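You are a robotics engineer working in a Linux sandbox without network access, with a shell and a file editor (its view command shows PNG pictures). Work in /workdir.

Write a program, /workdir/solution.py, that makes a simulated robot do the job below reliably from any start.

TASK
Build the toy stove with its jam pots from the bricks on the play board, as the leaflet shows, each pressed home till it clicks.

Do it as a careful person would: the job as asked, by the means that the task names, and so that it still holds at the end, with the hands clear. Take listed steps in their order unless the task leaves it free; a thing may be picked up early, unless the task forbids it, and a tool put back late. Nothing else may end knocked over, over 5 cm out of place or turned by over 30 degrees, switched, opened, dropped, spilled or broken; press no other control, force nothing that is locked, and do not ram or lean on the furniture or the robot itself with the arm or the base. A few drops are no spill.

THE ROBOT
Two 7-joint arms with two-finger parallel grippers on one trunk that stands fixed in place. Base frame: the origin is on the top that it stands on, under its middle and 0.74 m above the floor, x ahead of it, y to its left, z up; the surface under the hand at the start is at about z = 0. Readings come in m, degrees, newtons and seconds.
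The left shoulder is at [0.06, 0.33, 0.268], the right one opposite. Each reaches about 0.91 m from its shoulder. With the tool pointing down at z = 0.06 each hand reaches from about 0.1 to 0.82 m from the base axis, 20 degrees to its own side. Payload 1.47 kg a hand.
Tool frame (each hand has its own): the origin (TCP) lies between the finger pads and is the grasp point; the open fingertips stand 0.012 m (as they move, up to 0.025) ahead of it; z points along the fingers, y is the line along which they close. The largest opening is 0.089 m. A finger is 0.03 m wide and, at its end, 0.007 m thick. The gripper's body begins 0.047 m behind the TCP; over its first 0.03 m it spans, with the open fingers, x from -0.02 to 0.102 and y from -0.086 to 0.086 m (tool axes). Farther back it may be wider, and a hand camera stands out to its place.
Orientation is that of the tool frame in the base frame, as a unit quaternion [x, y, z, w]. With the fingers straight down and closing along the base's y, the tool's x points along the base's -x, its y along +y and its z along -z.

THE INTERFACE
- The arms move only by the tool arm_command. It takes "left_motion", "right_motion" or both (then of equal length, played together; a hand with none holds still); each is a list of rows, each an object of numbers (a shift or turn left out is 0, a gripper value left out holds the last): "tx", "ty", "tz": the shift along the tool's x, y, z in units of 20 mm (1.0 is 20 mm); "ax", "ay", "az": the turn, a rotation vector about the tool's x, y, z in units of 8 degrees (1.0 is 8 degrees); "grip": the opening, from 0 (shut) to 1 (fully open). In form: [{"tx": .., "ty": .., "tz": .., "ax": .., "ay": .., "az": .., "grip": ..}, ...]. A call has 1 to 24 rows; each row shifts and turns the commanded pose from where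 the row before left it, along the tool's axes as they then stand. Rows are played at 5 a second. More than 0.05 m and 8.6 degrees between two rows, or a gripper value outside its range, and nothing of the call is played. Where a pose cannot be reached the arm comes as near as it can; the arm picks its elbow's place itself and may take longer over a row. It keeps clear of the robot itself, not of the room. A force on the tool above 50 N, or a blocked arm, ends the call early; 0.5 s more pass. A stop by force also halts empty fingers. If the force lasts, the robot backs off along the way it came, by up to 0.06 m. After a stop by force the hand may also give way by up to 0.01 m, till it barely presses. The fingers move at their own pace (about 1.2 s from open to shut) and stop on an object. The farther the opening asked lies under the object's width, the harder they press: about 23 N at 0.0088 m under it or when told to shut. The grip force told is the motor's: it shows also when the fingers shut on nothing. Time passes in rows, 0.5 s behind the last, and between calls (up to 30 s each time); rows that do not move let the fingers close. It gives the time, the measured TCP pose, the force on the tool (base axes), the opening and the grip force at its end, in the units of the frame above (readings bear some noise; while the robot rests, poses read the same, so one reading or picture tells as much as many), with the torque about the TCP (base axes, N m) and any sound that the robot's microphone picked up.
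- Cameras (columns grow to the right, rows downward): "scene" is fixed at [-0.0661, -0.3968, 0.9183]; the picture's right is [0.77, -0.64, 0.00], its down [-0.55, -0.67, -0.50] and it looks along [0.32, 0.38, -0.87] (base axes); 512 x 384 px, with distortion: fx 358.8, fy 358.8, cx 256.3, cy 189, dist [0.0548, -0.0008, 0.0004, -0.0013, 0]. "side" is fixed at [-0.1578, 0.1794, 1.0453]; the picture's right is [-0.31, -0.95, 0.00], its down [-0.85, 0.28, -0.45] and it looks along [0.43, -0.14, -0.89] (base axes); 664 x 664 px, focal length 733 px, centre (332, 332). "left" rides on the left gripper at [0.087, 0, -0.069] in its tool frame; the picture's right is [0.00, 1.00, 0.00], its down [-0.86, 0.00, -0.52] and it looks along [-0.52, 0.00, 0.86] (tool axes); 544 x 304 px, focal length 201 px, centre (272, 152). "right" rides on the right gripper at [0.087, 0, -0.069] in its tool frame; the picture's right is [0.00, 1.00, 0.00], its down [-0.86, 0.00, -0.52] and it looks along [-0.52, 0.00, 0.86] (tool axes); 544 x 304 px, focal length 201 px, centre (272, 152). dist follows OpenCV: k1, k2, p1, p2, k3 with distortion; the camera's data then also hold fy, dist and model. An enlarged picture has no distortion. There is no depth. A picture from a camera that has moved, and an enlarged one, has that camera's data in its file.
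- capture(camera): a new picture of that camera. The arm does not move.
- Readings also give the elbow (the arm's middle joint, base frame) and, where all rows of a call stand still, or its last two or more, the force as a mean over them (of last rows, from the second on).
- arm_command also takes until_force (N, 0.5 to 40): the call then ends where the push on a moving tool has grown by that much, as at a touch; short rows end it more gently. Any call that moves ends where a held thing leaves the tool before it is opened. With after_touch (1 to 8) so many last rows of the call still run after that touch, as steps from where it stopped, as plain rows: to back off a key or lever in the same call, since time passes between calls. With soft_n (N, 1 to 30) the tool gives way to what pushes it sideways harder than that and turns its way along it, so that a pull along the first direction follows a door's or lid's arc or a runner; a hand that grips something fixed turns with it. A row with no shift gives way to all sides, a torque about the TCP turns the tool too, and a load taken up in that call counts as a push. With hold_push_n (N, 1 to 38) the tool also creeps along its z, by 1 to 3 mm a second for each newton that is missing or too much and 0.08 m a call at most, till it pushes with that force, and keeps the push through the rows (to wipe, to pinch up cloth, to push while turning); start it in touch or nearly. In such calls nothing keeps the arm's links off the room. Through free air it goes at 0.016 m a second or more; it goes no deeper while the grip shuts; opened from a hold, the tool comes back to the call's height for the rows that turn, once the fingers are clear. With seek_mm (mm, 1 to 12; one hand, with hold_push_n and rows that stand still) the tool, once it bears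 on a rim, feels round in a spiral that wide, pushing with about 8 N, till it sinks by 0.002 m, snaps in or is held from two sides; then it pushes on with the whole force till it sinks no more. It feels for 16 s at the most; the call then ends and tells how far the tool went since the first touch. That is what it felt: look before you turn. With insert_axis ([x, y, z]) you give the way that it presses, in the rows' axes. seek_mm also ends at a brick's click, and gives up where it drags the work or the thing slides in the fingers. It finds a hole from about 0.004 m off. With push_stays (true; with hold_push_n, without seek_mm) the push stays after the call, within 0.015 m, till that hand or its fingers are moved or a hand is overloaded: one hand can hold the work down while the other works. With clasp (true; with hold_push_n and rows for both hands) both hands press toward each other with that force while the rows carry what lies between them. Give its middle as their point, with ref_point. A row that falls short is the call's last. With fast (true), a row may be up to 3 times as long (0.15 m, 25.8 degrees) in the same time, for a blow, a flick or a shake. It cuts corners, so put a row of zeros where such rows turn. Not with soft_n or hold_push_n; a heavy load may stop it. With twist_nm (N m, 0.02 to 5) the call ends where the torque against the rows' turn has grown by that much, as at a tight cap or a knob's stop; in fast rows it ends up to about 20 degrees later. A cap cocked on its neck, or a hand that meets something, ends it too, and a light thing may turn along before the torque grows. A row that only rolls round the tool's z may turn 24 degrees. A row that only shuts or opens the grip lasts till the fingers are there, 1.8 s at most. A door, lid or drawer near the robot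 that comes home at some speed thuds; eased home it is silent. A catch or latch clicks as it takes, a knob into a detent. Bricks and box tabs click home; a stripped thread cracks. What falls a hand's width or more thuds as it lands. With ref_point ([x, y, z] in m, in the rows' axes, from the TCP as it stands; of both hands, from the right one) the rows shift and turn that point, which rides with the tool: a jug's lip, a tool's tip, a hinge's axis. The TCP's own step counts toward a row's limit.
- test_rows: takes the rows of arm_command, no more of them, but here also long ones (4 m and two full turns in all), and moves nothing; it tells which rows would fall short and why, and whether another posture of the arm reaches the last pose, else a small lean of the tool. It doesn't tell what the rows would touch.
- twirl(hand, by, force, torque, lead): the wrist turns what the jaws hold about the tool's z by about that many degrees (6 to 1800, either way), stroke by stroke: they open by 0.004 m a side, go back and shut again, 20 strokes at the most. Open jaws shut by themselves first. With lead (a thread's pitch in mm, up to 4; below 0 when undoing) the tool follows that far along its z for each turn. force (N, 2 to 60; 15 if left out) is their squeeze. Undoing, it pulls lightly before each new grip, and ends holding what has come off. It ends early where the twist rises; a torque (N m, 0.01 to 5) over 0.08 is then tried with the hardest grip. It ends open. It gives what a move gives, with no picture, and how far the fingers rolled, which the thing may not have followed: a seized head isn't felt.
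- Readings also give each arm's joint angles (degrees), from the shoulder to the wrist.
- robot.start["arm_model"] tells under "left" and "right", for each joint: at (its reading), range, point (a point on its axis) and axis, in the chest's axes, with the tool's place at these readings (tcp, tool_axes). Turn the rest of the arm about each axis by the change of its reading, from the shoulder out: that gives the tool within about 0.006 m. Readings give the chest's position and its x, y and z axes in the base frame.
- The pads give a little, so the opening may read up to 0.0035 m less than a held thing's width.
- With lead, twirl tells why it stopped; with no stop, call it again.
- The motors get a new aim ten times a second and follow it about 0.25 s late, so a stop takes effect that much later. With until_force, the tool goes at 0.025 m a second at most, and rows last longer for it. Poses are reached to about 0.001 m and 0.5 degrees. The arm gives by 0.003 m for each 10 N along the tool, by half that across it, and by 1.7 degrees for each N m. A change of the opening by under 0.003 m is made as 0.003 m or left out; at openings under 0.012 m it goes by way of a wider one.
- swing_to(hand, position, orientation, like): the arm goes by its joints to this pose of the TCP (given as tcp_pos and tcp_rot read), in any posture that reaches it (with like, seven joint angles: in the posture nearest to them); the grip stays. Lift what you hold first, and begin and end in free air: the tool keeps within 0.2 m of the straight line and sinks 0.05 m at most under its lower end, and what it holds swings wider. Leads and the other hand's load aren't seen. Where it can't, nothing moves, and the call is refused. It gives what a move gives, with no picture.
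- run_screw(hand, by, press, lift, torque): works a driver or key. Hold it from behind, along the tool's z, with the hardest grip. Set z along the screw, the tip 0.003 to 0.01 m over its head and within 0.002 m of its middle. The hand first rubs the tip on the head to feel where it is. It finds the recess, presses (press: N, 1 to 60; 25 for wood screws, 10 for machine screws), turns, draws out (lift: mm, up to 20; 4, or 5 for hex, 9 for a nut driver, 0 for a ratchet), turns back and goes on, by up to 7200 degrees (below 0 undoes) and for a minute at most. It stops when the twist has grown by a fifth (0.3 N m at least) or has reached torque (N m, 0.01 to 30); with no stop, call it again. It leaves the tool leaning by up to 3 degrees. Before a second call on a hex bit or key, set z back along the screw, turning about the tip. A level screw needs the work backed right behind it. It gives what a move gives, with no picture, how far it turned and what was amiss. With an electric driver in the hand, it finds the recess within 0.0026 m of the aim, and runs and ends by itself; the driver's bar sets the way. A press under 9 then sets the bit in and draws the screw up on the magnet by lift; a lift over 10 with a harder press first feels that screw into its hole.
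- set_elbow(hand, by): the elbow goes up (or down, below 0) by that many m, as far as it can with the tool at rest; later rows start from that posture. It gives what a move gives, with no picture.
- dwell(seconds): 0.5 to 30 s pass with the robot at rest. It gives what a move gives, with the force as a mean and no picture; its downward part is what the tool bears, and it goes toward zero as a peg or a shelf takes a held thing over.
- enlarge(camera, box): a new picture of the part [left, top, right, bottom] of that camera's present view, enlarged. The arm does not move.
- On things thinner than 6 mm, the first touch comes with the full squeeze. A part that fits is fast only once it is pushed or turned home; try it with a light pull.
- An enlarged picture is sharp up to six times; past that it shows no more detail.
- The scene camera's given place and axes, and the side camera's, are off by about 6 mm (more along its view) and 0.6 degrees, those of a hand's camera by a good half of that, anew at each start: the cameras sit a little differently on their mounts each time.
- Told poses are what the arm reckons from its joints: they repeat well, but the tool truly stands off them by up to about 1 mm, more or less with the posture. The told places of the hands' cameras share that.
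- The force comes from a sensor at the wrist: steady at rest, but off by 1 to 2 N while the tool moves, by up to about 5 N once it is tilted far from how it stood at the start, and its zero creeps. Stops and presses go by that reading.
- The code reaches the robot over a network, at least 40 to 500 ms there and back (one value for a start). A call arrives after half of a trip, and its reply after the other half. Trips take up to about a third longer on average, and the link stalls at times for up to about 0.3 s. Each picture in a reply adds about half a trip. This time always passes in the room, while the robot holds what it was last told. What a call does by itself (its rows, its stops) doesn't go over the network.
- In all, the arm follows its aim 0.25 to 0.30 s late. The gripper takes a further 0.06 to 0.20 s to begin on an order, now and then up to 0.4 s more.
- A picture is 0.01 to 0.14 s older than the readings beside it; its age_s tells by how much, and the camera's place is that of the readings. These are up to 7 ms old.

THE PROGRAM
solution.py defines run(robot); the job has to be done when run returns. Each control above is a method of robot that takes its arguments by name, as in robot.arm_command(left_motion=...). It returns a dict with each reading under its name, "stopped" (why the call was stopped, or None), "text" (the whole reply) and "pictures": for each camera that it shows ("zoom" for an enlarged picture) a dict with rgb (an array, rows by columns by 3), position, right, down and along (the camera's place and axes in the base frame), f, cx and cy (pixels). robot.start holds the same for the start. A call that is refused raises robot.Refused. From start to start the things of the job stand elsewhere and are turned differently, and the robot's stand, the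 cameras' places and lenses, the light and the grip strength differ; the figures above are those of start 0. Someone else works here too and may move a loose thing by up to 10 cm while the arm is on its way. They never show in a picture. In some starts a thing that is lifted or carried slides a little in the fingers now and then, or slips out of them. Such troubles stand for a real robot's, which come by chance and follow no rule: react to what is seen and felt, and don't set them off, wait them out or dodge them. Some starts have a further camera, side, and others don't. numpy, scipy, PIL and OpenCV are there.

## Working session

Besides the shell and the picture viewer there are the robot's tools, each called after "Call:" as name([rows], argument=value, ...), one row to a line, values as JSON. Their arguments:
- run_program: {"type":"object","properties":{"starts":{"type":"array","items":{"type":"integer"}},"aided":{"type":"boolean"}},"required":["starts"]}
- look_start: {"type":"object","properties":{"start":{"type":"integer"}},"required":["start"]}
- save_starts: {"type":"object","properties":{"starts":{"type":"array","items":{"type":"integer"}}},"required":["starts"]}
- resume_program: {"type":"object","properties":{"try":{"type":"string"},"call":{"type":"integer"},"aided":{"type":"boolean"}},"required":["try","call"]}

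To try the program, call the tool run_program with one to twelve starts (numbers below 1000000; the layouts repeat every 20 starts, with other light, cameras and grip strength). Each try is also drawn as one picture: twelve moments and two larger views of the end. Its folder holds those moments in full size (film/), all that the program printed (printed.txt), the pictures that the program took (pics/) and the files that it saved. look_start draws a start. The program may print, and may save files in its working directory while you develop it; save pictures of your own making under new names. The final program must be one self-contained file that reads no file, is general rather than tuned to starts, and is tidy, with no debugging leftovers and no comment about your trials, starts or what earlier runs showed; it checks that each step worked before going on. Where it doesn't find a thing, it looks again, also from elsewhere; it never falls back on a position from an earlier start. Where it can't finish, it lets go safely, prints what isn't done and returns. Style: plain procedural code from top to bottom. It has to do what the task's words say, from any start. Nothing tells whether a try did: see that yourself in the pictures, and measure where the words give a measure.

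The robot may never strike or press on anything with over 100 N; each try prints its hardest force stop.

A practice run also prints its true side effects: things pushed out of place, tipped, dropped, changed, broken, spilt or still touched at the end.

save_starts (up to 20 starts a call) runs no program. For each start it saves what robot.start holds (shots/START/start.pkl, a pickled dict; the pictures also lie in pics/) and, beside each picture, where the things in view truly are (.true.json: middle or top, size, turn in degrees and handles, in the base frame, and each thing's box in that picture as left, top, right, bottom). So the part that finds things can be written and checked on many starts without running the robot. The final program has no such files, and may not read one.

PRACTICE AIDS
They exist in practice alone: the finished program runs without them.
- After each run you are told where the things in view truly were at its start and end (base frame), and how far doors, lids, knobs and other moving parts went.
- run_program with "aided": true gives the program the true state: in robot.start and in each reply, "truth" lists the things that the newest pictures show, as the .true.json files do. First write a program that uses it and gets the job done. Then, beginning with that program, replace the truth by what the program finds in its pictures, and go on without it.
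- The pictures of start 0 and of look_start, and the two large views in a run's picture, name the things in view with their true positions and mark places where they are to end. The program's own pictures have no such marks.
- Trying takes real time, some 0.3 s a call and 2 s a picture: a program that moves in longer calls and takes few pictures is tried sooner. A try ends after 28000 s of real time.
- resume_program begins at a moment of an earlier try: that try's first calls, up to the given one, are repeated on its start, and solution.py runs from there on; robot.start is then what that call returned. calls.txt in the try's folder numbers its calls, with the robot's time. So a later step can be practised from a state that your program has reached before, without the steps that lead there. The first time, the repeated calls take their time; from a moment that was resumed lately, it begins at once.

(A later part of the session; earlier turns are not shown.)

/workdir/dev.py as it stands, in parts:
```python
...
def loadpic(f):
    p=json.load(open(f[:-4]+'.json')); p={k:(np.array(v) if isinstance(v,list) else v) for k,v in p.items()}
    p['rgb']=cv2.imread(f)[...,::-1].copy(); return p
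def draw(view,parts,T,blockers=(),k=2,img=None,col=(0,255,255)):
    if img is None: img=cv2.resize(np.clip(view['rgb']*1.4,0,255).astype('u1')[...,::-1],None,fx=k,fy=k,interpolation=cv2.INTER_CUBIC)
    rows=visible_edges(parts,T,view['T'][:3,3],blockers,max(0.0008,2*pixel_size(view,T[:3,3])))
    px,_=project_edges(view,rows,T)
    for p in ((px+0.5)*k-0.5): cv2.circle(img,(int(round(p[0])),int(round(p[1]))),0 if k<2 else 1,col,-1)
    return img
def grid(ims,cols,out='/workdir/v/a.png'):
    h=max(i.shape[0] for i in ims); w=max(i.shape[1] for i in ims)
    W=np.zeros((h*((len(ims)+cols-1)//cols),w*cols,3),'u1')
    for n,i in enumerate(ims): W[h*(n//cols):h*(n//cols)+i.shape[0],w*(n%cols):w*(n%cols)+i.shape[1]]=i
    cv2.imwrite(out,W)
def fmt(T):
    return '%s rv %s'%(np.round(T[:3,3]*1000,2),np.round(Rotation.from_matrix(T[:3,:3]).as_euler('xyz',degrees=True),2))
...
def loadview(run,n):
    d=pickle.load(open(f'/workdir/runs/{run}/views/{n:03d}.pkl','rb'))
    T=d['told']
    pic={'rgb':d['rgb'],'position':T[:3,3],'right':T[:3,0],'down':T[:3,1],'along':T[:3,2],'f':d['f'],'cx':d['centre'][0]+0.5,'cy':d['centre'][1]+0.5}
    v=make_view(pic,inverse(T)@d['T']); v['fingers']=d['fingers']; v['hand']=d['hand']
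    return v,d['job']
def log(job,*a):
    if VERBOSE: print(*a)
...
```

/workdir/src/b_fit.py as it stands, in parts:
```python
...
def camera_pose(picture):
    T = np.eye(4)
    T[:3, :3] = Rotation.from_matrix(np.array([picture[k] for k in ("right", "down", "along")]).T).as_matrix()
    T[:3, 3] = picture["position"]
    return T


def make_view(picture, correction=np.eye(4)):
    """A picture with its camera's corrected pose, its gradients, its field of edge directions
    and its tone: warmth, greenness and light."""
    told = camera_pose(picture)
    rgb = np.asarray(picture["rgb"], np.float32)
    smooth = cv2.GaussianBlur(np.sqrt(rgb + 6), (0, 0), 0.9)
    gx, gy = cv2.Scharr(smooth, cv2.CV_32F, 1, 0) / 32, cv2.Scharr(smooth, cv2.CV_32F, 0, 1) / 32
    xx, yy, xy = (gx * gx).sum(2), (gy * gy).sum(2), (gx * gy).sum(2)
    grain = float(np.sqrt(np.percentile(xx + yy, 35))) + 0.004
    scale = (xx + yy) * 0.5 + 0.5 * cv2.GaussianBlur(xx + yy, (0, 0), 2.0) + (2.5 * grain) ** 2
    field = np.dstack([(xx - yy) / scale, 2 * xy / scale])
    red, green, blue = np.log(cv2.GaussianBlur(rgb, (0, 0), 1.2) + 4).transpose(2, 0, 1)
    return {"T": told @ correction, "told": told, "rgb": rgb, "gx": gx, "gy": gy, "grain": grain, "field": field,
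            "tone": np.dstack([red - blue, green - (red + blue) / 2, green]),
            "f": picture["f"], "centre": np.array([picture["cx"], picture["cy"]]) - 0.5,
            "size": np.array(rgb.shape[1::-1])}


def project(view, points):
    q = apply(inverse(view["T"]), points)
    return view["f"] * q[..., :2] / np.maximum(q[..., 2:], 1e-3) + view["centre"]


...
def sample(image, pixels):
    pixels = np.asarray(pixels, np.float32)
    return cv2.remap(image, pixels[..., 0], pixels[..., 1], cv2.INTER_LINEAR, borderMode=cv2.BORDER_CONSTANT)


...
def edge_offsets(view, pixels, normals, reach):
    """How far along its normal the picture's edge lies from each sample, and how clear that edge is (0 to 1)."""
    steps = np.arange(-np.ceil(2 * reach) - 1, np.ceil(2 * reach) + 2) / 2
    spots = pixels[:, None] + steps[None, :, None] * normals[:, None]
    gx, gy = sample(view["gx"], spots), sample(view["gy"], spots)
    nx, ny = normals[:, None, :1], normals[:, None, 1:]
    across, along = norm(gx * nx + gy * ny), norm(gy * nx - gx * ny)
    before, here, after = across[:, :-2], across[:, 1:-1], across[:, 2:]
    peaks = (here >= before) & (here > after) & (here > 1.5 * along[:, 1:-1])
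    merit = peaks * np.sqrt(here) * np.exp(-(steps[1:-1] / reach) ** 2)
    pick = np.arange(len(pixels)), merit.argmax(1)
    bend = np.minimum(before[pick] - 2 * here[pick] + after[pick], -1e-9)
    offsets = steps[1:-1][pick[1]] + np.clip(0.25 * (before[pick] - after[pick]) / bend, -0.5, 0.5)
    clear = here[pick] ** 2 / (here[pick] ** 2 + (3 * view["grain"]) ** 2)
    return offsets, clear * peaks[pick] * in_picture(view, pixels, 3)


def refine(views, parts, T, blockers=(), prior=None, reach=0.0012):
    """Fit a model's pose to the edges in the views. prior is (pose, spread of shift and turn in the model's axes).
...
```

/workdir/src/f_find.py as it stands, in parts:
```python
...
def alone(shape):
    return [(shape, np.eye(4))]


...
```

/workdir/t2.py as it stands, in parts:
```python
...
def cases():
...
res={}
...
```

```bash
cd /workdir && cat src/f_find.py src/y_run.py src/z_dev.py dev.py
```

```text
# ---------------------------------------------------------------- finding the loose bricks


def alone(shape):
    return [(shape, np.eye(4))]


def colour_of(job, view, shape, T, blockers):
    """Which of the colours that this shape comes in the brick has; None if it has none of them."""
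    margin = disc(0.001 / pixel_size(view, T[:3, 3]))
    mask = cv2.erode(silhouette(view, [body_solid(shape, T)]), margin) > silhouette(view, blockers)
    if not mask.any():
        return None
    board, table = job["tones"][view["hand"]]
    warmth, greenness, light = (view["tone"][mask] - (board + table) / 2).T
    job["tone log"] = np.round([np.percentile(warmth, (20, 50, 80)), np.percentile(greenness, (20, 50, 80)), np.percentile(light, (15, 50, 85))], 2).ravel()  #D
    if np.percentile(warmth, 80) > 0.5:
        likely = ["yellow", "orange", "red"]
    elif np.median(warmth) < -0.2 or np.median(greenness) < -0.15:
        likely = ["purple" if np.median(greenness) < 0.45 * np.median(warmth) else "blue"]
    else:
        likely = ["white", "grey", "black"] if np.percentile(light, 15) > -0.85 else ["black", "grey", "white"]
    return next((colour for colour in likely if (colour, shape) in [step[:2] for step in STEPS]), None)


def outline_misfit(view, bare, shape, T, others):
    """The share of a brick's upper face that shows bare ground, and the share just round the brick that doesn't."""
    size, (centre, half, is_round) = pixel_size(view, T[:3, 3]), body_solid(shape, T)
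    inside, free = silhouette(view, solids_of(shape, T)), cv2.dilate(silhouette(view, others), disc(0.003 / size)) == 0
    axis = np.abs(T[2, :3]).argmax()
    lifted = pose(T[:3, axis] * np.sign(T[2, axis]) * 1.8 * half[axis]) @ centre
    upper = inside & silhouette(view, [(lifted, half, is_round)])
    within = (cv2.erode(upper, disc(0.0015 / size)) > 0) & free
    beyond = (cv2.dilate(inside, disc(0.008 / size)) > cv2.dilate(inside, disc(0.003 / size))) & free
    return (bare & within).sum() / (within.sum() + 1), (~bare & beyond).sum() / (beyond.sum() + 1)


def resting(shape, middle, floor, turn):
    """The brick in this orientation, lying on the floor with its middle over this point."""
    depth = -apply(turn, surface_points(shape) - (0, 0, SHAPES[shape][2] / 2))[:, 2].min()
    return pose((*middle[:2], floor + depth)) @ turn @ pose((0, 0, -SHAPES[shape][2] / 2))


def upright_turns(shape):
    step = 15 if SHAPES[shape][0] < 3 else 10 if SHAPES[shape][0] < 6 else 5
    return [spin("z", yaw) for yaw in range(0, symmetry(shape), step)]


def fallen_turns(shape):
    sides = [spin("x", 90)] + ([spin("y", 90)] if shape in ("2x3 brick", "1x2 brick") else [])
    step = 10 if SHAPES[shape][0] < 6 else 5
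    turns = [spin("z", yaw) @ side for side in sides for yaw in range(0, 360, step)] if SHAPES[shape][2] == TALL else []
    return turns + [turn @ spin("x", 180) for turn in upright_turns(shape)]


def best_fit(job, view, bare, shape, guesses, reach, others):
    """The best of these guesses once it is fitted, as a brick with its merit."""
    blockers, parts = view["fingers"], alone(shape)
    T = search(view, parts, guesses, reach, blockers)[0][1]
    for _ in range(2):
        T, quality = refine([view], parts, T, blockers, (T, (0.004, 0.004, 0.002, 0.15, 0.15, 0.15)), 0.0016)
    holes, spill = outline_misfit(view, bare, shape, T, others + blockers)
    colour = colour_of(job, view, shape, T, blockers)
    return {"colour": colour, "shape": shape, "T": T, "quality": quality, "holes": holes,
            "tone": job.get("tone log"),  #D
            "merit": quality - holes - 0.6 * spill - (colour is None)}


def identify(job, view, spot, shapes, reach=0.02):
    """The brick, of one of these shapes, that lies near a spot; None if none fits."""
    bare, floor = bare_ground(job, view)[1], float(cell_value(job["floor"], spot))
    others = [body_solid(shape, T) for shape, T in built_parts(job)]
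    others += [body_solid(brick["shape"], brick["T"]) for brick in job["loose"]
               if norm(middle_of(brick["shape"], brick["T"])[:2] - spot[:2]) > 0.02]

    def guesses(shape, turns):
        return [resting(shape, spot, floor, turn) for turn in turns]

    def leaning(fit):
        middle = middle_of(fit["shape"], fit["T"])
        level = pose(turn=turn_of(level_pose(fit["T"], 0)))
        return [resting(fit["shape"], middle, 0, pose(turn=np.radians(lean) * np.array([np.cos(way), np.sin(way), 0]))
                        @ level @ spin("z", yaw))
                for lean in (9, 18) for way in np.arange(8) * np.pi / 4 for yaw in (-6, 0, 6)]

    fits = [best_fit(job, view, bare, shape, guesses(shape, upright_turns(shape)), reach, others) for shape in shapes]
    fits.sort(key=lambda fit: -fit["merit"])
    if fits[0]["merit"] < 0.7:
        fits += [best_fit(job, view, bare, fit["shape"], leaning(fit), 0.008, others) for fit in fits[:2]]
    if max(fit["merit"] for fit in fits) < 0.55:
        fits += [best_fit(job, view, bare, shape, guesses(shape, fallen_turns(shape)), reach, others) for shape in shapes]
    fits.sort(key=lambda fit: -fit["merit"])
    log(job, "  identify", np.round(spot * 1000), *["| %s m%.2f q%.2f h%.2f t%.0f" % (f["shape"], f["merit"], f["quality"], f["holes"], tilt_of(f["T"])) for f in fits[:3]])  #D
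    best = fits[0]
    return best if best["merit"] > 0.35 and best["quality"] > 0.5 and best["holes"] < 0.25 else None


def remember(job, brick):
    """Enter a brick, in place of any that was thought to lie there."""
    middle = middle_of(brick["shape"], brick["T"])
    job["loose"] = [other for other in job["loose"] if norm(middle_of(other["shape"], other["T"]) - middle) > 0.014] + [brick]
    log(job, "  found", brick["colour"], brick["shape"], fmt(brick["T"]), brick.get("tone"))  #D


def glance(job, hand):
    """Take a whole view, bring the map and the list of bricks up to date, and look closely at what is new."""
    wide = look(job, hand)
    on_board, bare = bare_ground(job, wide)
    seen, free = map_view(job, wide, on_board, bare)
    job["loose"] = [brick for brick in job["loose"] if not in_picture(wide, project(wide, brick["T"][:3, 3]), 10)
                    or outline_misfit(wide, bare, brick["shape"], brick["T"], wide["fingers"])[0] < 0.4]
    update_room(job)
    eye = wide["T"][:3, 3]
    pixels = project(wide, np.dstack([CELLS, np.full(seen.shape, BOARD / 2)]))
    large = cv2.dilate(cv2.morphologyEx(np.uint8(~free), cv2.MORPH_OPEN, disc(0.042 / CELL)), disc(0.01 / CELL))
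    new = seen & ~free & (large == 0) & (norm(CELLS - eye[:2]) < 1.3 * eye[2])
    for _ in range(24):
        parts = built_parts(job) + [(brick["shape"], brick["T"]) for brick in job["loose"]]
        known = cv2.dilate(silhouette(wide, [solid for part in parts for solid in solids_of(*part)]), disc(3))
        new &= sample(known, pixels) == 0
        labels, count = ndimage.label(cv2.morphologyEx(np.uint8(new), cv2.MORPH_OPEN, np.ones((3, 3))))
        if not count:
            break
        patch = labels == 1 + np.bincount(labels.ravel())[1:].argmax()
        spot = on_level(wide, pixels[patch].mean(0), 0.014)
        shapes = [shape for shape in SHAPES if shape in {step[1] for step in STEPS[len(job["model"]) - 1:]}]
        brick = identify(job, look(job, hand, spot, 0.13), spot, shapes, 0.012 + 0.3 * np.ptp(CELLS[patch], axis=0).max())
        if brick:
            remember(job, brick)
        if not brick or brick["merit"] < 0.4 or patch.sum() * CELL ** 2 < 0.002:
            new &= ~patch
        else:
            new &= norm(CELLS - CELLS[patch].mean(0)) > 0.008
    update_room(job)


def missing(job):
    """The kinds of brick that are still to be built in but whose place isn't known."""
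    wanted = [step[:2] for step in STEPS[len(job["model"]) - 1:]]
    for brick in job["loose"]:
        if (brick["colour"], brick["shape"]) in wanted:
            wanted.remove((brick["colour"], brick["shape"]))
    return wanted


def survey(job, hand):
    """Look over this hand's side of the table from a row of places above the board."""
    for distance in (0.03, 0.25, 0.47):
        place = np.array([0.31, job["middle"] + HANDS[hand] * distance, LOOKOUT])
        if sweep(job, hand, downward(place, 180 - HANDS[hand] * 90)):
            glance(job, hand)
    sweep(job, hand, parking_pose(job, hand))


# ---------------------------------------------------------------- the job


def new_job(robot):
    start = robot.start
    job = {"robot": robot, "read": start, "model": [("base plate", np.eye(4))], "loose": [], "tones": {},
           "plate": spin("z", -90), "middle": 0.0, "board": np.zeros(CELLS.shape[:2], bool),
           "slant of seen": np.full(CELLS.shape[:2], np.inf), "slant of bare": np.full(CELLS.shape[:2], np.inf),
           "shoulder": {}, "roll sense": {}, "mount": {}, "lens": {}, "correction": {}}
    for hand in HANDS:
        arm, view = start["arm_model"][hand], make_view(start["pictures"][hand])
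        job["shoulder"][hand] = np.add(arm["point"][0], start["chest position"])[:2]
        job["roll sense"][hand] = -np.sign(np.dot(arm["axis"][6], arm["tool_axes"][2]))
        job["mount"][hand] = inverse(tool_pose(job, hand)) @ view["T"]
        job["lens"][hand] = {key: view[key] for key in ("f", "centre", "size")}
        job["correction"][hand] = np.eye(4)
    update_room(job)
    return job


def run(robot):
    job = new_job(robot)
    sweep(job, "right", parking_pose(job, "right"))
    sweep(job, "left", downward((0.29, 0.06, LOOKOUT), 0))
    print(spot_plate(job, "left"))
    job["middle"] = job["plate"][1, 3]
    sweep(job, "right", parking_pose(job, "right"))
    for hand, side in HANDS.items():
        if hand == "right":
            sweep(job, hand, downward((0.29, job["middle"], LOOKOUT), 270))
            print(spot_plate(job, hand))
        print(calibrate(job, hand))
        survey(job, hand)
    print(missing(job), len(job["loose"]))
    pickle.dump({k: v for k, v in job.items() if k != "robot"}, open("job.pkl", "wb"))


import re, pickle, time, os  #D
np.set_printoptions(suppress=True, linewidth=200)  #D
def fmt(T): return '%s %s' % (np.round(T[:3, 3] * 1000, 1), np.round(Rotation.from_matrix(T[:3, :3]).as_euler('xyz', degrees=True), 1))  #D
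def log(job, *a):  #D
    with open('log.txt', 'a') as f: print('%6.1f' % job['read']['t'], *a, file=f)  #D
def trace(job, h, n, options):  #D
    r = job['read']; std = ('t:', 'left_', 'right_', 'chest')  #D
    extra = [l[:160] for l in r['text'].split('\n') if not l.startswith(std) and 'joints allow' not in l]  #D
    y, lean = yaw_and_lean(tool_pose(job, h))  #D
    log(job, '    >', h[0], n, options or '', np.round(np.array(r[h + '_tcp_pos']) * 1000, 1), 'yaw %.1f lean %.1f' % (y, np.degrees(norm(lean))), 'F', r[h + '_contact_force'], 'w %.1f %.0f' % (r[h + '_gripper_width'] * 1000, r[h + '_grasp_force']), np.round(r[h + '_joint angles']).astype(int), *extra)  #D
def keep(job, view):  #D
    job['pictures'] = job.get('pictures', 0) + 1  #D
    os.makedirs('views', exist_ok=True)  #D
    data = {k: view[k] for k in ('T', 'told', 'f', 'centre', 'fingers', 'hand')}; data['rgb'] = np.uint8(view['rgb'])  #D
    data['job'] = {k: job[k] for k in ('plate', 'model', 'loose', 'tones', 'shoulder', 'correction', 'read') if k in job}  #D
    pickle.dump(data, open('views/%03d.pkl' % job['pictures'], 'wb'))  #D
    log(job, '    picture', job['pictures'], view['hand'], 'zoom %.1f' % (view['f'] / 201))  #D
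import json,glob,numpy as np,cv2,time,sys,re
for _f in sorted(glob.glob('/workdir/src/*.py')): exec(compile(open(_f).read(),_f,'exec'))
def loadpic(f):
    p=json.load(open(f[:-4]+'.json')); p={k:(np.array(v) if isinstance(v,list) else v) for k,v in p.items()}
    p['rgb']=cv2.imread(f)[...,::-1].copy(); return p
def draw(view,parts,T,blockers=(),k=2,img=None,col=(0,255,255)):
    if img is None: img=cv2.resize(np.clip(view['rgb']*1.4,0,255).astype('u1')[...,::-1],None,fx=k,fy=k,interpolation=cv2.INTER_CUBIC)
    rows=visible_edges(parts,T,view['T'][:3,3],blockers,max(0.0008,2*pixel_size(view,T[:3,3])))
    px,_=project_edges(view,rows,T)
    for p in ((px+0.5)*k-0.5): cv2.circle(img,(int(round(p[0])),int(round(p[1]))),0 if k<2 else 1,col,-1)
    return img
def grid(ims,cols,out='/workdir/v/a.png'):
    h=max(i.shape[0] for i in ims); w=max(i.shape[1] for i in ims)
    W=np.zeros((h*((len(ims)+cols-1)//cols),w*cols,3),'u1')
    for n,i in enumerate(ims): W[h*(n//cols):h*(n//cols)+i.shape[0],w*(n%cols):w*(n%cols)+i.shape[1]]=i
    cv2.imwrite(out,W)
def fmt(T):
    return '%s rv %s'%(np.round(T[:3,3]*1000,2),np.round(Rotation.from_matrix(T[:3,:3]).as_euler('xyz',degrees=True),2))
np.set_printoptions(suppress=True,linewidth=200)
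import pickle
def loadview(run,n):
    d=pickle.load(open(f'/workdir/runs/{run}/views/{n:03d}.pkl','rb'))
    T=d['told']
    pic={'rgb':d['rgb'],'position':T[:3,3],'right':T[:3,0],'down':T[:3,1],'along':T[:3,2],'f':d['f'],'cx':d['centre'][0]+0.5,'cy':d['centre'][1]+0.5}
    v=make_view(pic,inverse(T)@d['T']); v['fingers']=d['fingers']; v['hand']=d['hand']
    return v,d['job']
def log(job,*a):
    if VERBOSE: print(*a)
VERBOSE=True
def bgr(v,g=1.3): return np.clip(v['rgb']*g,0,255).astype('u1')[...,::-1].copy()
def heat(x,a,b): return cv2.applyColorMap(np.clip((x-a)/(b-a)*255,0,255).astype('u1'),cv2.COLORMAP_TURBO)
```

View /workdir/v/leaf.png

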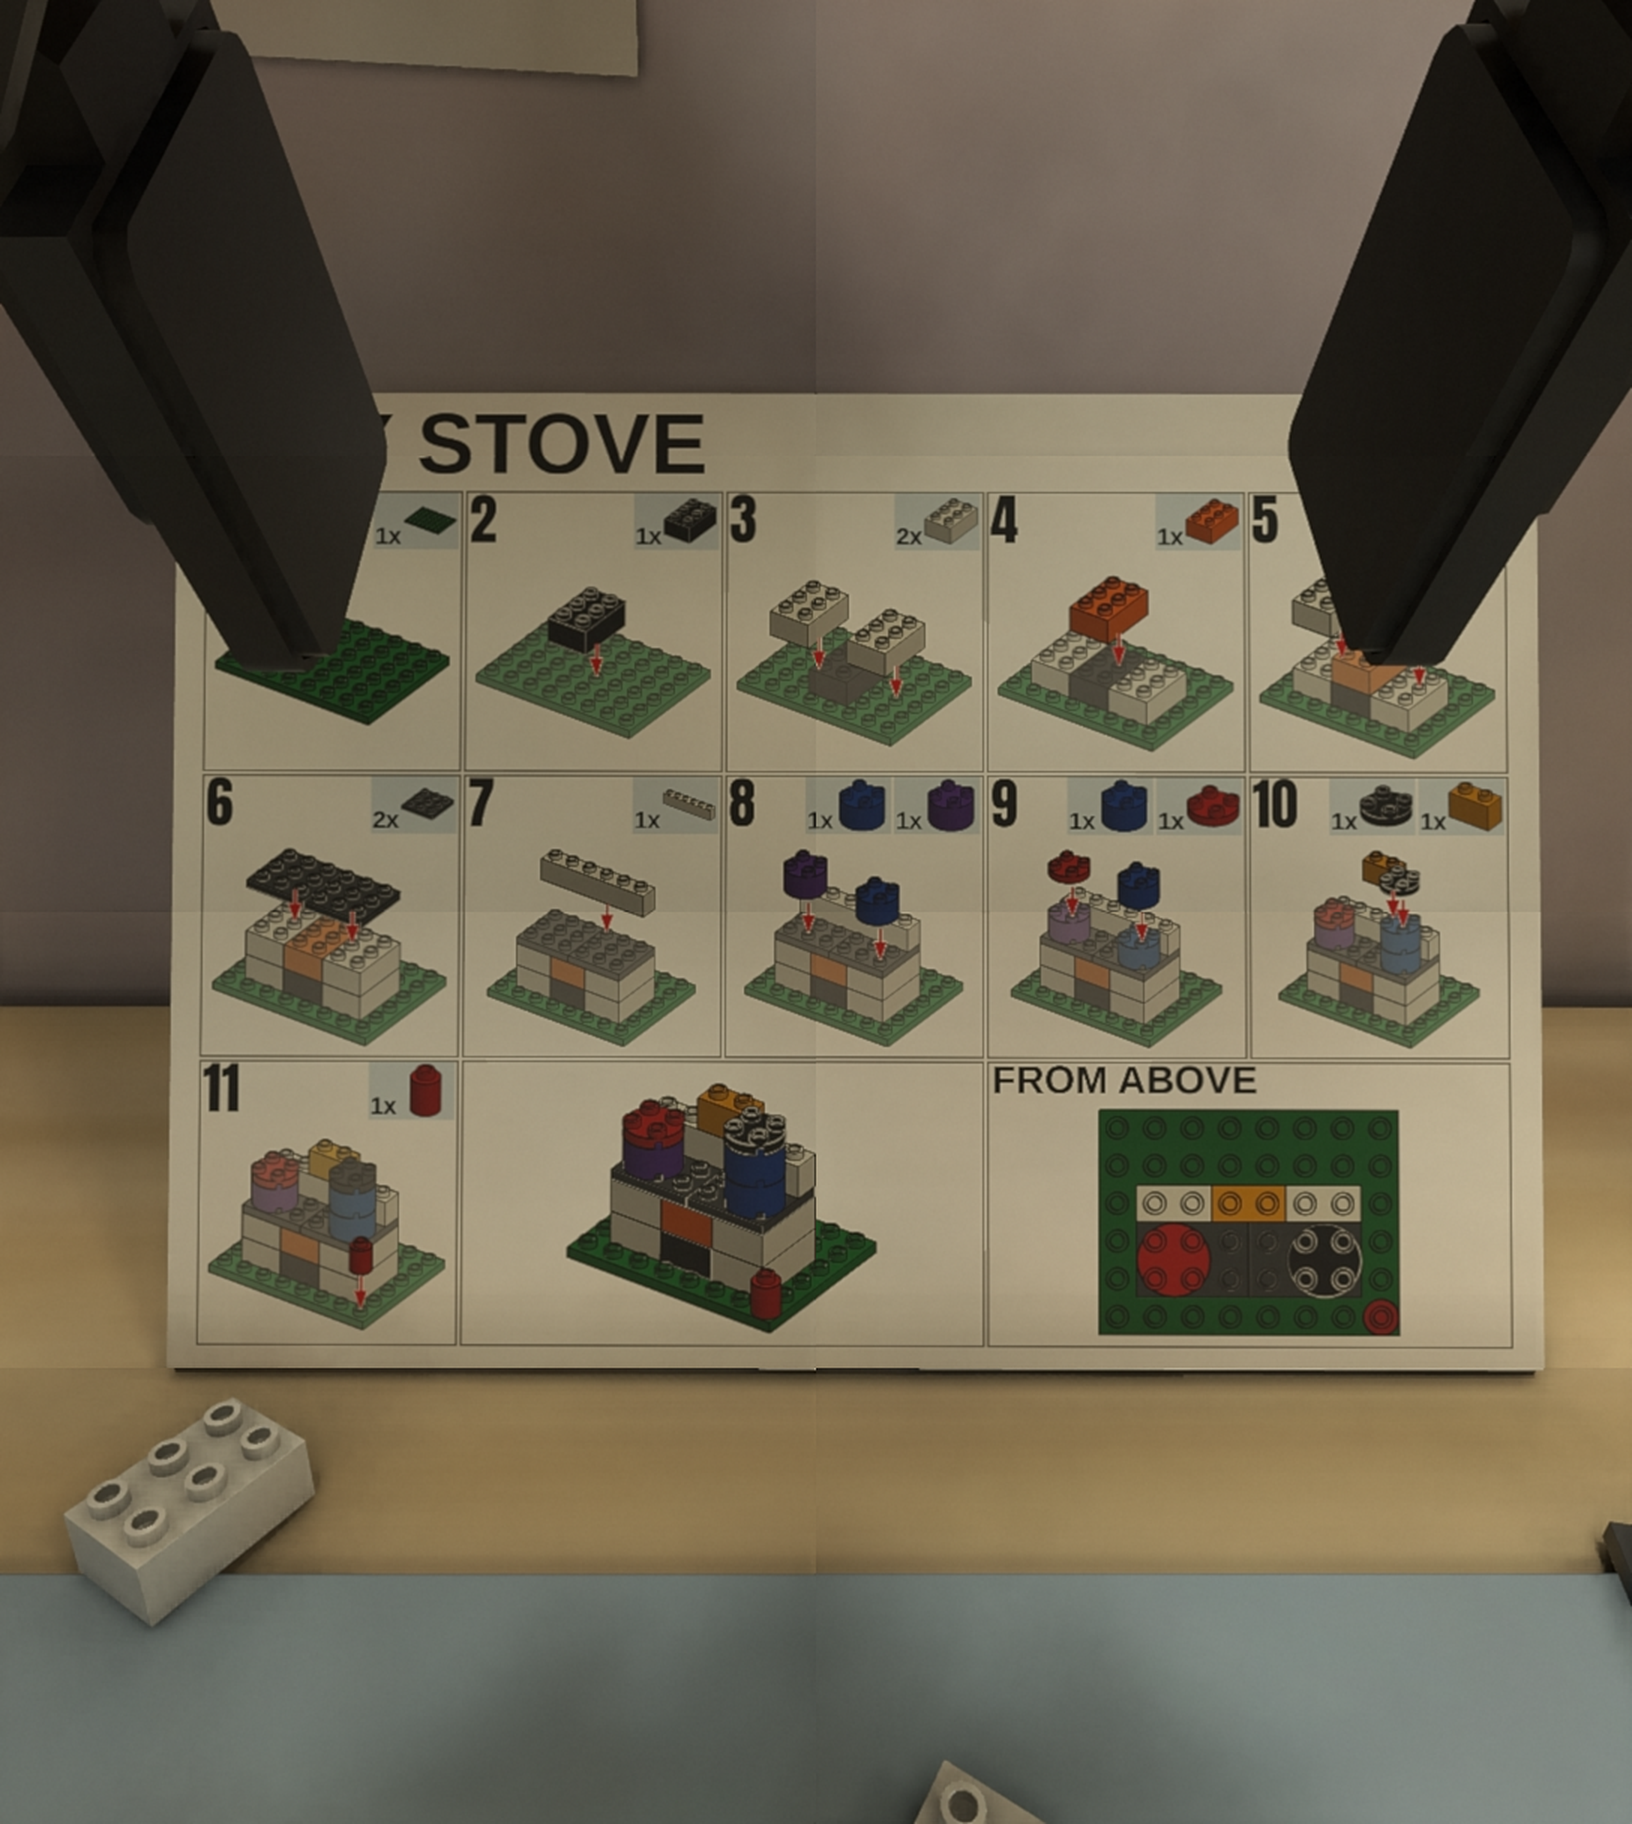

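View /workdir/start0/pics/000_side.png

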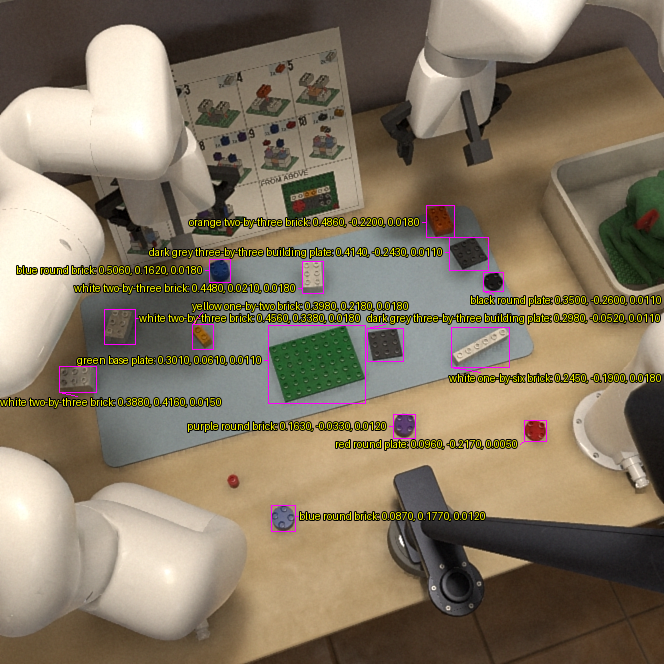

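```bash
cd /workdir && ls runs exp && cat t2.py && python3 -c "
import json
t=json.load(open('truth.json'))
print(type(t), list(t.keys())[:3] if isinstance(t,dict) else len(t))
k=list(t.keys())[0] if isinstance(t,dict) else 0
print(json.dumps(t[k])[:1500])
"; ls runs/009_start8 runs/009_start8/views | head -80
```

```text
exp:
base.py
e1.py
e2.py
e3.py
e4.py

runs:
002_start2
003_start2
004_start1
005_start1
006_start1
007_start2
007_start7
008_start13
008_start18
009_start11
009_start13
009_start18
009_start8
from dev import *
import dev,os
dev.VERBOSE=False
TR=json.load(open('truth.json'))
def cases():
  for run in sorted(glob.glob('runs/009_*')):
    s=run.split('start')[1]; n=0
    for l in open(run+'/log.txt'):
        m=re.search(r'picture (\d+)',l)
        if m: n=int(m.group(1))
        m=re.search(r'found (\w+) (.*?) \[(.*?)\] \[(.*?)\]',l)
        if m:
            p=np.array(m.group(3).split(),float)/1000; e=np.array(m.group(4).split(),float)
            T=np.eye(4); T[:3,:3]=Rotation.from_euler('xyz',e,degrees=True).as_matrix(); T[:3,3]=p
            if tilt_of(T)<3: yield run[5:],n,m.group(1),m.group(2),T,(0.006 if min(TR[s],key=lambda t:norm(np.array(t['centre'][:2])-p[:2]))['centre'][2] in (0.018,0.011) else 0)
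res={}
for run,n,c,sh,T,z in cases():
    if sh.startswith('small'): z=0.006 if T[2,3]>0.001 else 0
    v,j=loadview(run,n); out=[]
    for g in (0.5,1,1.5,2.2):
        sm=cv2.GaussianBlur(((v['rgb']+6)/100)**g*10/(2*g),(0,0),0.9)
        v['gx'],v['gy']=cv2.Scharr(sm,cv2.CV_32F,1,0)/32,cv2.Scharr(sm,cv2.CV_32F,0,1)/32
        v['grain']=float(np.sqrt(np.percentile((v['gx']**2+v['gy']**2).sum(2),35)))+0.004
        T2,q=refine([v],alone(sh),T,v['fingers'],(T,(0.02,0.02,0.02,0.15,0.15,0.15)))
        out+= [(T2[2,3]-z)*1000]
    res.setdefault((c,sh),[]).append(out)
for k,v in res.items(): print(k,len(v),np.round(np.mean(v,0),1),np.round(np.std(v,0),1))
<class 'dict'> ['0', '1', '2']
[{"name": "green base plate", "centre": [0.301, 0.061, 0.011], "yaw": -90.0, "tilt": 0}, {"name": "black two-by-three brick", "centre": [0.248, 0.491, 0.012], "yaw": -169.0, "tilt": 0}, {"name": "white two-by-three brick", "centre": [0.448, 0.021, 0.018], "yaw": -14.0, "tilt": 0}, {"name": "white two-by-three brick", "centre": [0.456, 0.338, 0.018], "yaw": 153.0, "tilt": 0}, {"name": "orange two-by-three brick", "centre": [0.486, -0.22, 0.018], "yaw": -1.0, "tilt": 0}, {"name": "white two-by-three brick", "centre": [0.121, 0.428, 0.012], "yaw": 123.0, "tilt": 0}, {"name": "white two-by-three brick", "centre": [0.388, 0.416, 0.015], "yaw": 74.0, "tilt": 8}, {"name": "dark grey three-by-three building plate", "centre": [0.414, -0.243, 0.011], "yaw": 6.0, "tilt": 0}, {"name": "dark grey three-by-three building plate", "centre": [0.298, -0.052, 0.011], "yaw": 81.0, "tilt": 0}, {"name": "white one-by-six brick", "centre": [0.245, -0.19, 0.018], "yaw": 101.0, "tilt": 0}, {"name": "purple round brick", "centre": [0.163, -0.033, 0.012], "yaw": 157.0, "tilt": 0}, {"name": "blue round brick", "centre":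 [0.506, 0.162, 0.018], "yaw": 96.0, "tilt": 0}, {"name": "red round plate", "centre": [0.096, -0.217, 0.005], "yaw": -117.0, "tilt": 0}, {"name": "blue round brick", "centre": [0.087, 0.177, 0.012], "yaw": -69.0, "tilt": 0}, {"name": "yellow one-by-two brick", "centre": [0.398, 0.218, 0.018], "yaw": 22.0, "tilt": 0}, {"name": "black round plate", "centre": [0.35, -0.26, 0.011], "yaw": -1
runs/009_start8:
calls.txt
film
film.png
log.txt
pics
printed.txt
solution.py
views

runs/009_start8/views:
001.pkl
002.pkl
003.pkl
004.pkl
005.pkl
006.pkl
007.pkl
008.pkl
009.pkl
010.pkl
011.pkl
012.pkl
013.pkl
014.pkl
015.pkl
016.pkl
017.pkl
018.pkl
019.pkl
020.pkl
021.pkl
022.pkl
023.pkl
024.pkl
025.pkl
026.pkl
027.pkl
028.pkl
029.pkl
030.pkl
031.pkl
032.pkl
033.pkl
```

```bash
cd /workdir && ls shots/0 shots/0/pics && cat exp/e4.py | head -120 && python3 - <<'E'
from dev import *
import os
TR=json.load(open('truth.json'))
ims=[]
for s in range(20):
    f=f'shots/{s}/pics/000_side.png'
    if not os.path.exists(f): f=f'shots/{s}/pics/000_scene.png'
    p=loadpic(f); v=make_view(p)
    c=np.array(TR[str(s)][0]['centre'])
    ys=np.linspace(0.25,-0.25,330); zs=np.linspace(0.3,0,200)
    P=np.stack([np.tile((c[0]+0.265+zs*0.42)[:,None],(1,330)),np.tile(c[1]+ys[None],(200,1)),np.tile(zs[:,None],(1,330))],-1)
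    im=sample(v['rgb'],project(v,P))
    im=np.clip(im*1.3,0,255).astype('u1')[...,::-1].copy()
    cv2.putText(im,str(s),(3,15),0,0.5,(0,255,255))
    ims.append(im)
grid(ims,5)
E
```

```text
shots/0:
pics
start.pkl

shots/0/pics:
000_left.json
000_left.png
000_left.true.json
000_right.json
000_right.png
000_right.true.json
000_scene.json
000_scene.png
000_scene.true.json
000_side.json
000_side.png
000_side.true.json
def longrows(h,targets):
    p,R=pose_(h); rows=[]
    for p1,R1 in targets:
        p1=np.array(p1,float)
        d=R.inv().apply(p1-p)/0.02; a=(R.inv()*R1).as_rotvec(degrees=True)/8
        rows.append(dict(zip(('tx','ty','tz','ax','ay','az'),map(float,[*d,*a])))); p,R=p1,R1
    return rows
def run(robot):
    S['robot']=robot; S['r']=robot.start
    t0=time.time(); h='left'
    y=truth('green base plate')[0]['centre'][1]
    go('right',[0.3,-0.35,0.22],D,tag=None)
    go(h,[0.35,0.33,0.2],down(90),tag=None); go(h,[0.35,0.33,0.15],down(180),tag='go')
    S['r']=robot.set_elbow(hand=h,by=0.2); show(h,'elbow')
    sh=np.array([0.06,0.33,0])
    for az in ((0,) if y<0.1 else (100,)):
      for tilt in (0,15,30,45):
        for rel in (25,90,180,270,335):
            e=np.array([np.cos(np.radians(az)),np.sin(np.radians(az)),0])
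            R=Rot.from_rotvec(np.cross([0,0,1],e)*tilt,degrees=True)*down(az+rel)
            e2=np.array([np.cos(np.radians(az/2)),np.sin(np.radians(az/2)),0])
            tg=[(sh+0.3*e2+(0,0,0.12),down(az/2+(180+rel)/2)),(sh+0.28*e+(0,0,0.04),R)]+[(sh+(0.26-0.01*i)*e+(0,0,0.04),R) for i in range(21)]
            r=robot.test_rows(left_motion=longrows(h,tg))
            m=re.search(r'row (\d+)',r['text'])
            print(az,tilt,rel,'rmin %.2f'%(0.26-0.01*(int(m.group(1))-4)) if m else None,re.sub(r'(, \d+)+','..',r['text'])[23:230])
    print(time.time()-t0,time.time()%10000,t0%10000)
import re
```

View /workdir/v/a.png

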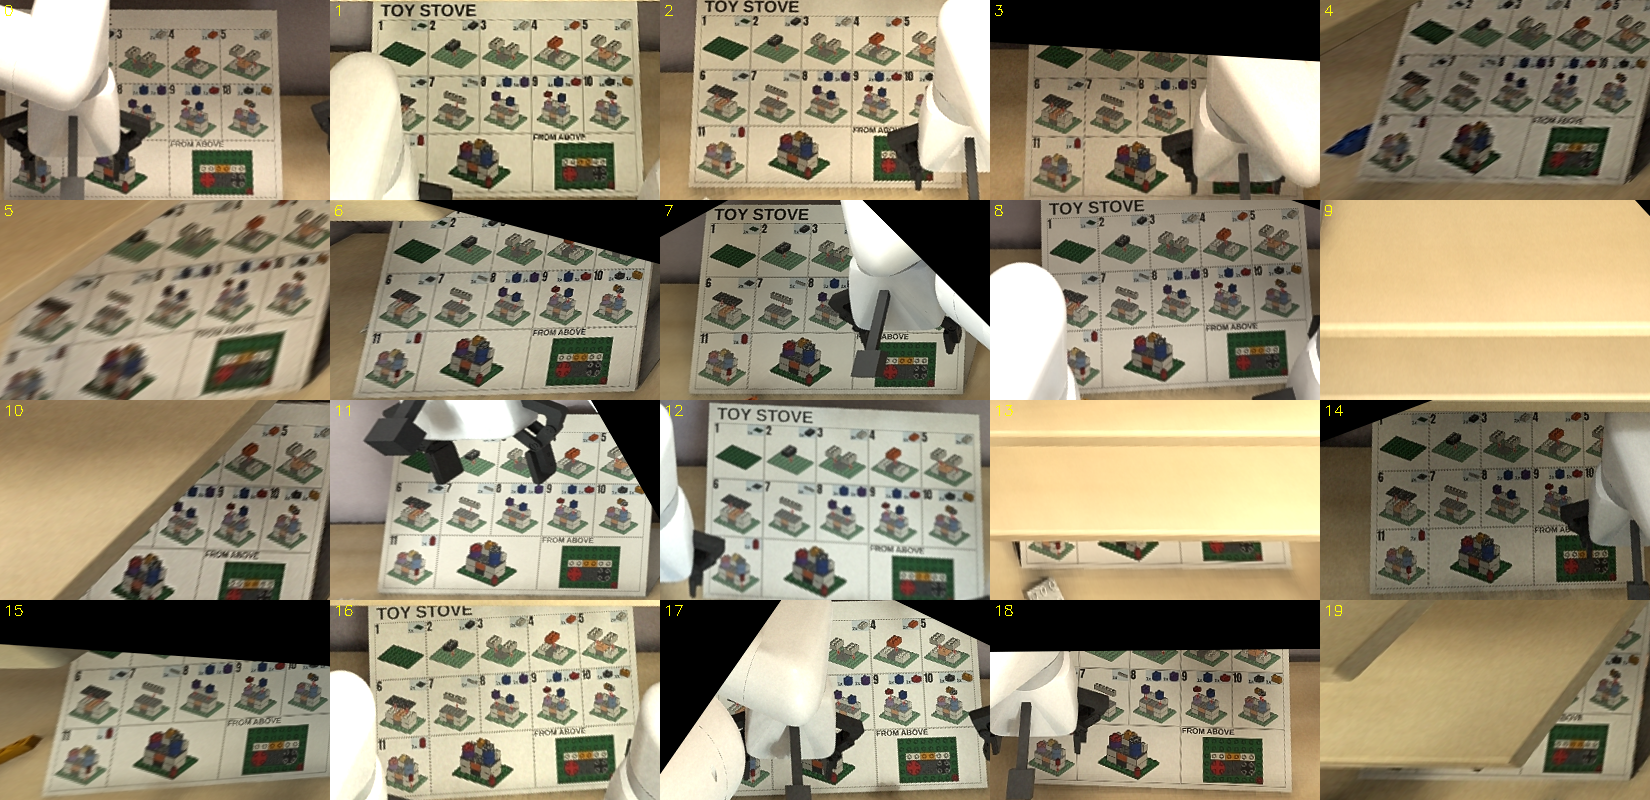

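```bash
cd /workdir && cp -r src src_bak1 && python3 - <<'E'
import re
s=open('src/b_fit.py').read()
old=s[s.index('def make_view'):s.index('def project(')]
new='''def gradients(image):
    smooth = cv2.GaussianBlur(image, (0, 0), 0.9)
    return cv2.Scharr(smooth, cv2.CV_32F, 1, 0) / 32, cv2.Scharr(smooth, cv2.CV_32F, 0, 1) / 32


def make_view(picture, correction=np.eye(4)):
    """A picture with its camera's corrected pose, its field of edge directions, its gradients in linear light
    (which place an edge truly) and its tone: warmth, greenness and light."""
    told = camera_pose(picture)
    rgb = np.asarray(picture["rgb"], np.float32)
    gx, gy = gradients(np.sqrt(rgb + 6))
    xx, yy, xy = (gx * gx).sum(2), (gy * gy).sum(2), (gx * gy).sum(2)
    grain = float(np.sqrt(np.percentile(xx + yy, 35))) + 0.004
    scale = (xx + yy) * 0.5 + 0.5 * cv2.GaussianBlur(xx + yy, (0, 0), 2.0) + (2.5 * grain) ** 2
    red, green, blue = np.log(cv2.GaussianBlur(rgb, (0, 0), 1.2) + 4).transpose(2, 0, 1)
    return {"T": told @ correction, "told": told, "f": picture["f"], "size": np.array(rgb.shape[1::-1]),
            "centre": np.array([picture["cx"], picture["cy"]]) - 0.5,
            "rgb": rgb,  #D
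            "field": np.dstack([(xx - yy) / scale, 2 * xy / scale]), "gradients": gradients(((rgb + 6) / 100) ** 2.2),
            "clearness": (xx + yy) / (xx + yy + (3 * grain) ** 2), "strength": (xx + yy) ** 0.25,
            "tone": np.dstack([red - blue, green - (red + blue) / 2, green])}


'''
s=s.replace(old,new)
s=s.replace('''    gx, gy = sample(view["gx"], spots), sample(view["gy"], spots)
''','''    gx, gy = (sample(gradient, spots) for gradient in view["gradients"])
''')
s=s.replace('''    merit = peaks * np.sqrt(here) * np.exp(-(steps[1:-1] / reach) ** 2)
''','''    merit = peaks * sample(view["strength"], spots[:, 1:-1]) * np.exp(-(steps[1:-1] / reach) ** 2)
''')
s=s.replace('''    clear = here[pick] ** 2 / (here[pick] ** 2 + (3 * view["grain"]) ** 2)
''','''    clear = sample(view["clearness"], spots[:, 1:-1])[pick]
''')
s=s.replace("-1e-9)\n    offsets","-1e-12)\n    offsets")
open('src/b_fit.py','w').write(s)
t=open('t2.py').read()
t=t[:t.index('res={}')]+'''res={}
for run,n,c,sh,T,z in cases():
    if sh.startswith('small'): z=0.006 if T[2,3]>0.001 else 0
    v,j=loadview(run,n)
    T2,q=refine([v],alone(sh),T,v['fingers'],(T,(0.02,0.02,0.02,0.15,0.15,0.15)))
    res.setdefault((c,sh),[]).append([(T2[2,3]-z)*1000,q])
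    if abs(T2[2,3]-z)>0.003: print(run,n,c,sh,fmt(T2),z)
for k,v in res.items(): print(k,len(v),np.round(np.mean(v,0),2),np.round(np.std(v,0),2))
'''
open('t2.py','w').write(t)
E
python3 t2.py
```

```text
009_start11 15 black 2x3 brick [ 79.41 138.6  -12.33] rv [ 0.24 -0.12  2.69] 0
('orange', '2x3 brick') 4 [0.19 0.89] [0.7  0.03]
('white', '2x3 brick') 12 [0.53 0.88] [0.71 0.03]
('blue', 'round brick') 7 [-1.09  0.83] [0.41 0.04]
('yellow', '1x2 brick') 3 [0.83 0.9 ] [0.36 0.05]
('black', '2x3 brick') 5 [-2.36  0.8 ] [5.01 0.04]
('red', 'small round brick') 4 [-1.04  0.88] [0.87 0.02]
('white', '1x6 brick') 2 [1.13 0.91] [0.66 0.03]
('grey', '3x3 plate') 6 [0.66 0.88] [0.8  0.02]
('red', 'round plate') 3 [-0.71  0.85] [0.32 0.01]
('purple', 'round brick') 2 [-1.13  0.85] [0.07 0.01]
('black', 'round plate') 1 [-0.95  0.73] [0. 0.]
```

```bash
cd /workdir && grep -n -B3 -A3 "black 2x3" runs/009_start11/log.txt | cut -c1-250; python3 - <<'E'
from dev import *
TR=json.load(open('truth.json'))
print([t for t in TR['11'] if 'black two' in t['name']])
v,j=loadview('009_start11',15)
T=np.eye(4); T[:3,:3]=Rotation.from_euler('xyz',[0.24,-0.12,2.69],degrees=True).as_matrix(); T[:3,3]=np.array([79.41,138.6,-12.33])/1000
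grid([draw(v,alone('2x3 brick'),T,k=1)],1)
print(fmt(v['T']))
E
```

```text
44-  42.0   found yellow 1x2 brick [169.  406.7   5. ] [ 0.  -0.3 13.5] [ 1.15  1.28  1.6   0.28  0.32  0.41 -0.76 -0.56 -0.26]
45-  42.0     picture 15 left zoom 3.0
46-  42.0   identify [ 85. 146.  14.] | 2x3 brick m0.68 q0.78 h0.00 t0 | round plate m0.40 q0.70 h0.00 t0 | round plate m0.20 q0.50 h0.00 t9
47:  42.0   found black 2x3 brick [ 80.5 138.5 -11.1] [-0.  -0.5  2.8] [-0.11 -0.1   0.02 -0.04 -0.03 -0.01 -1.12 -0.64 -0.33]
48-  42.0     picture 16 left zoom 4.6
49-  42.0   identify [208. 405.  14.] | small round brick m0.91 q0.91 h0.00 t1 | 1x2 brick m0.38 q0.41 h0.02 t3 | round plate m-0.09 q0.27 h0.36 t1
50-  42.0   found red small round brick [209.8 402.3   4.7] [1.  0.2 0.2] [ 0.58  0.77  1.27 -0.65 -0.5  -0.42 -1.5  -1.25 -1.02]
--
60-  60.6   found white 2x3 brick [460.1 490.6   3.7] [ 10.6  -2.3 101.4] [-0.08 -0.    0.01 -0.03 -0.02 -0.01  0.09  0.28  0.4 ]
61-  60.6     picture 21 left zoom 4.5
62-  60.6   identify [224. 611.  14.] | 2x3 brick m0.90 q0.90 h0.00 t0 | round plate m0.43 q0.70 h0.00 t2 | 3x3 plate m0.16 q0.59 h0.33 t1
63:  60.6   found black 2x3 brick [223.1 615.7  -1. ] [ 0.4 -0.1 10.9] [-0.06 -0.03  0.25 -0.06 -0.05  0.02 -1.57 -1.27 -1.16]
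64-  70.1     > l 9  [309.9 679.6 250.7] yaw 90.1 lean 0.3 F [0.3, 0.0, -0.1] w 88.8 0 [  35  -43  -70  119  -41   81 -111]
65-  70.1     picture 22 left zoom 1.0
66-  75.2     > l 21  [299.3 549.6 250.5] yaw -137.5 lean 0.1 F [0.4, 0.3, 0.1] w 88.8 0 [ -3 -36 -33 140 -19  72  18]
[{'name': 'black two-by-three brick', 'centre': [0.224, 0.615, 0.012], 'yaw': -169.0, 'tilt': 0}]
[311.44 150.87 317.22] rv [149.05  -0.29 179.96]
```

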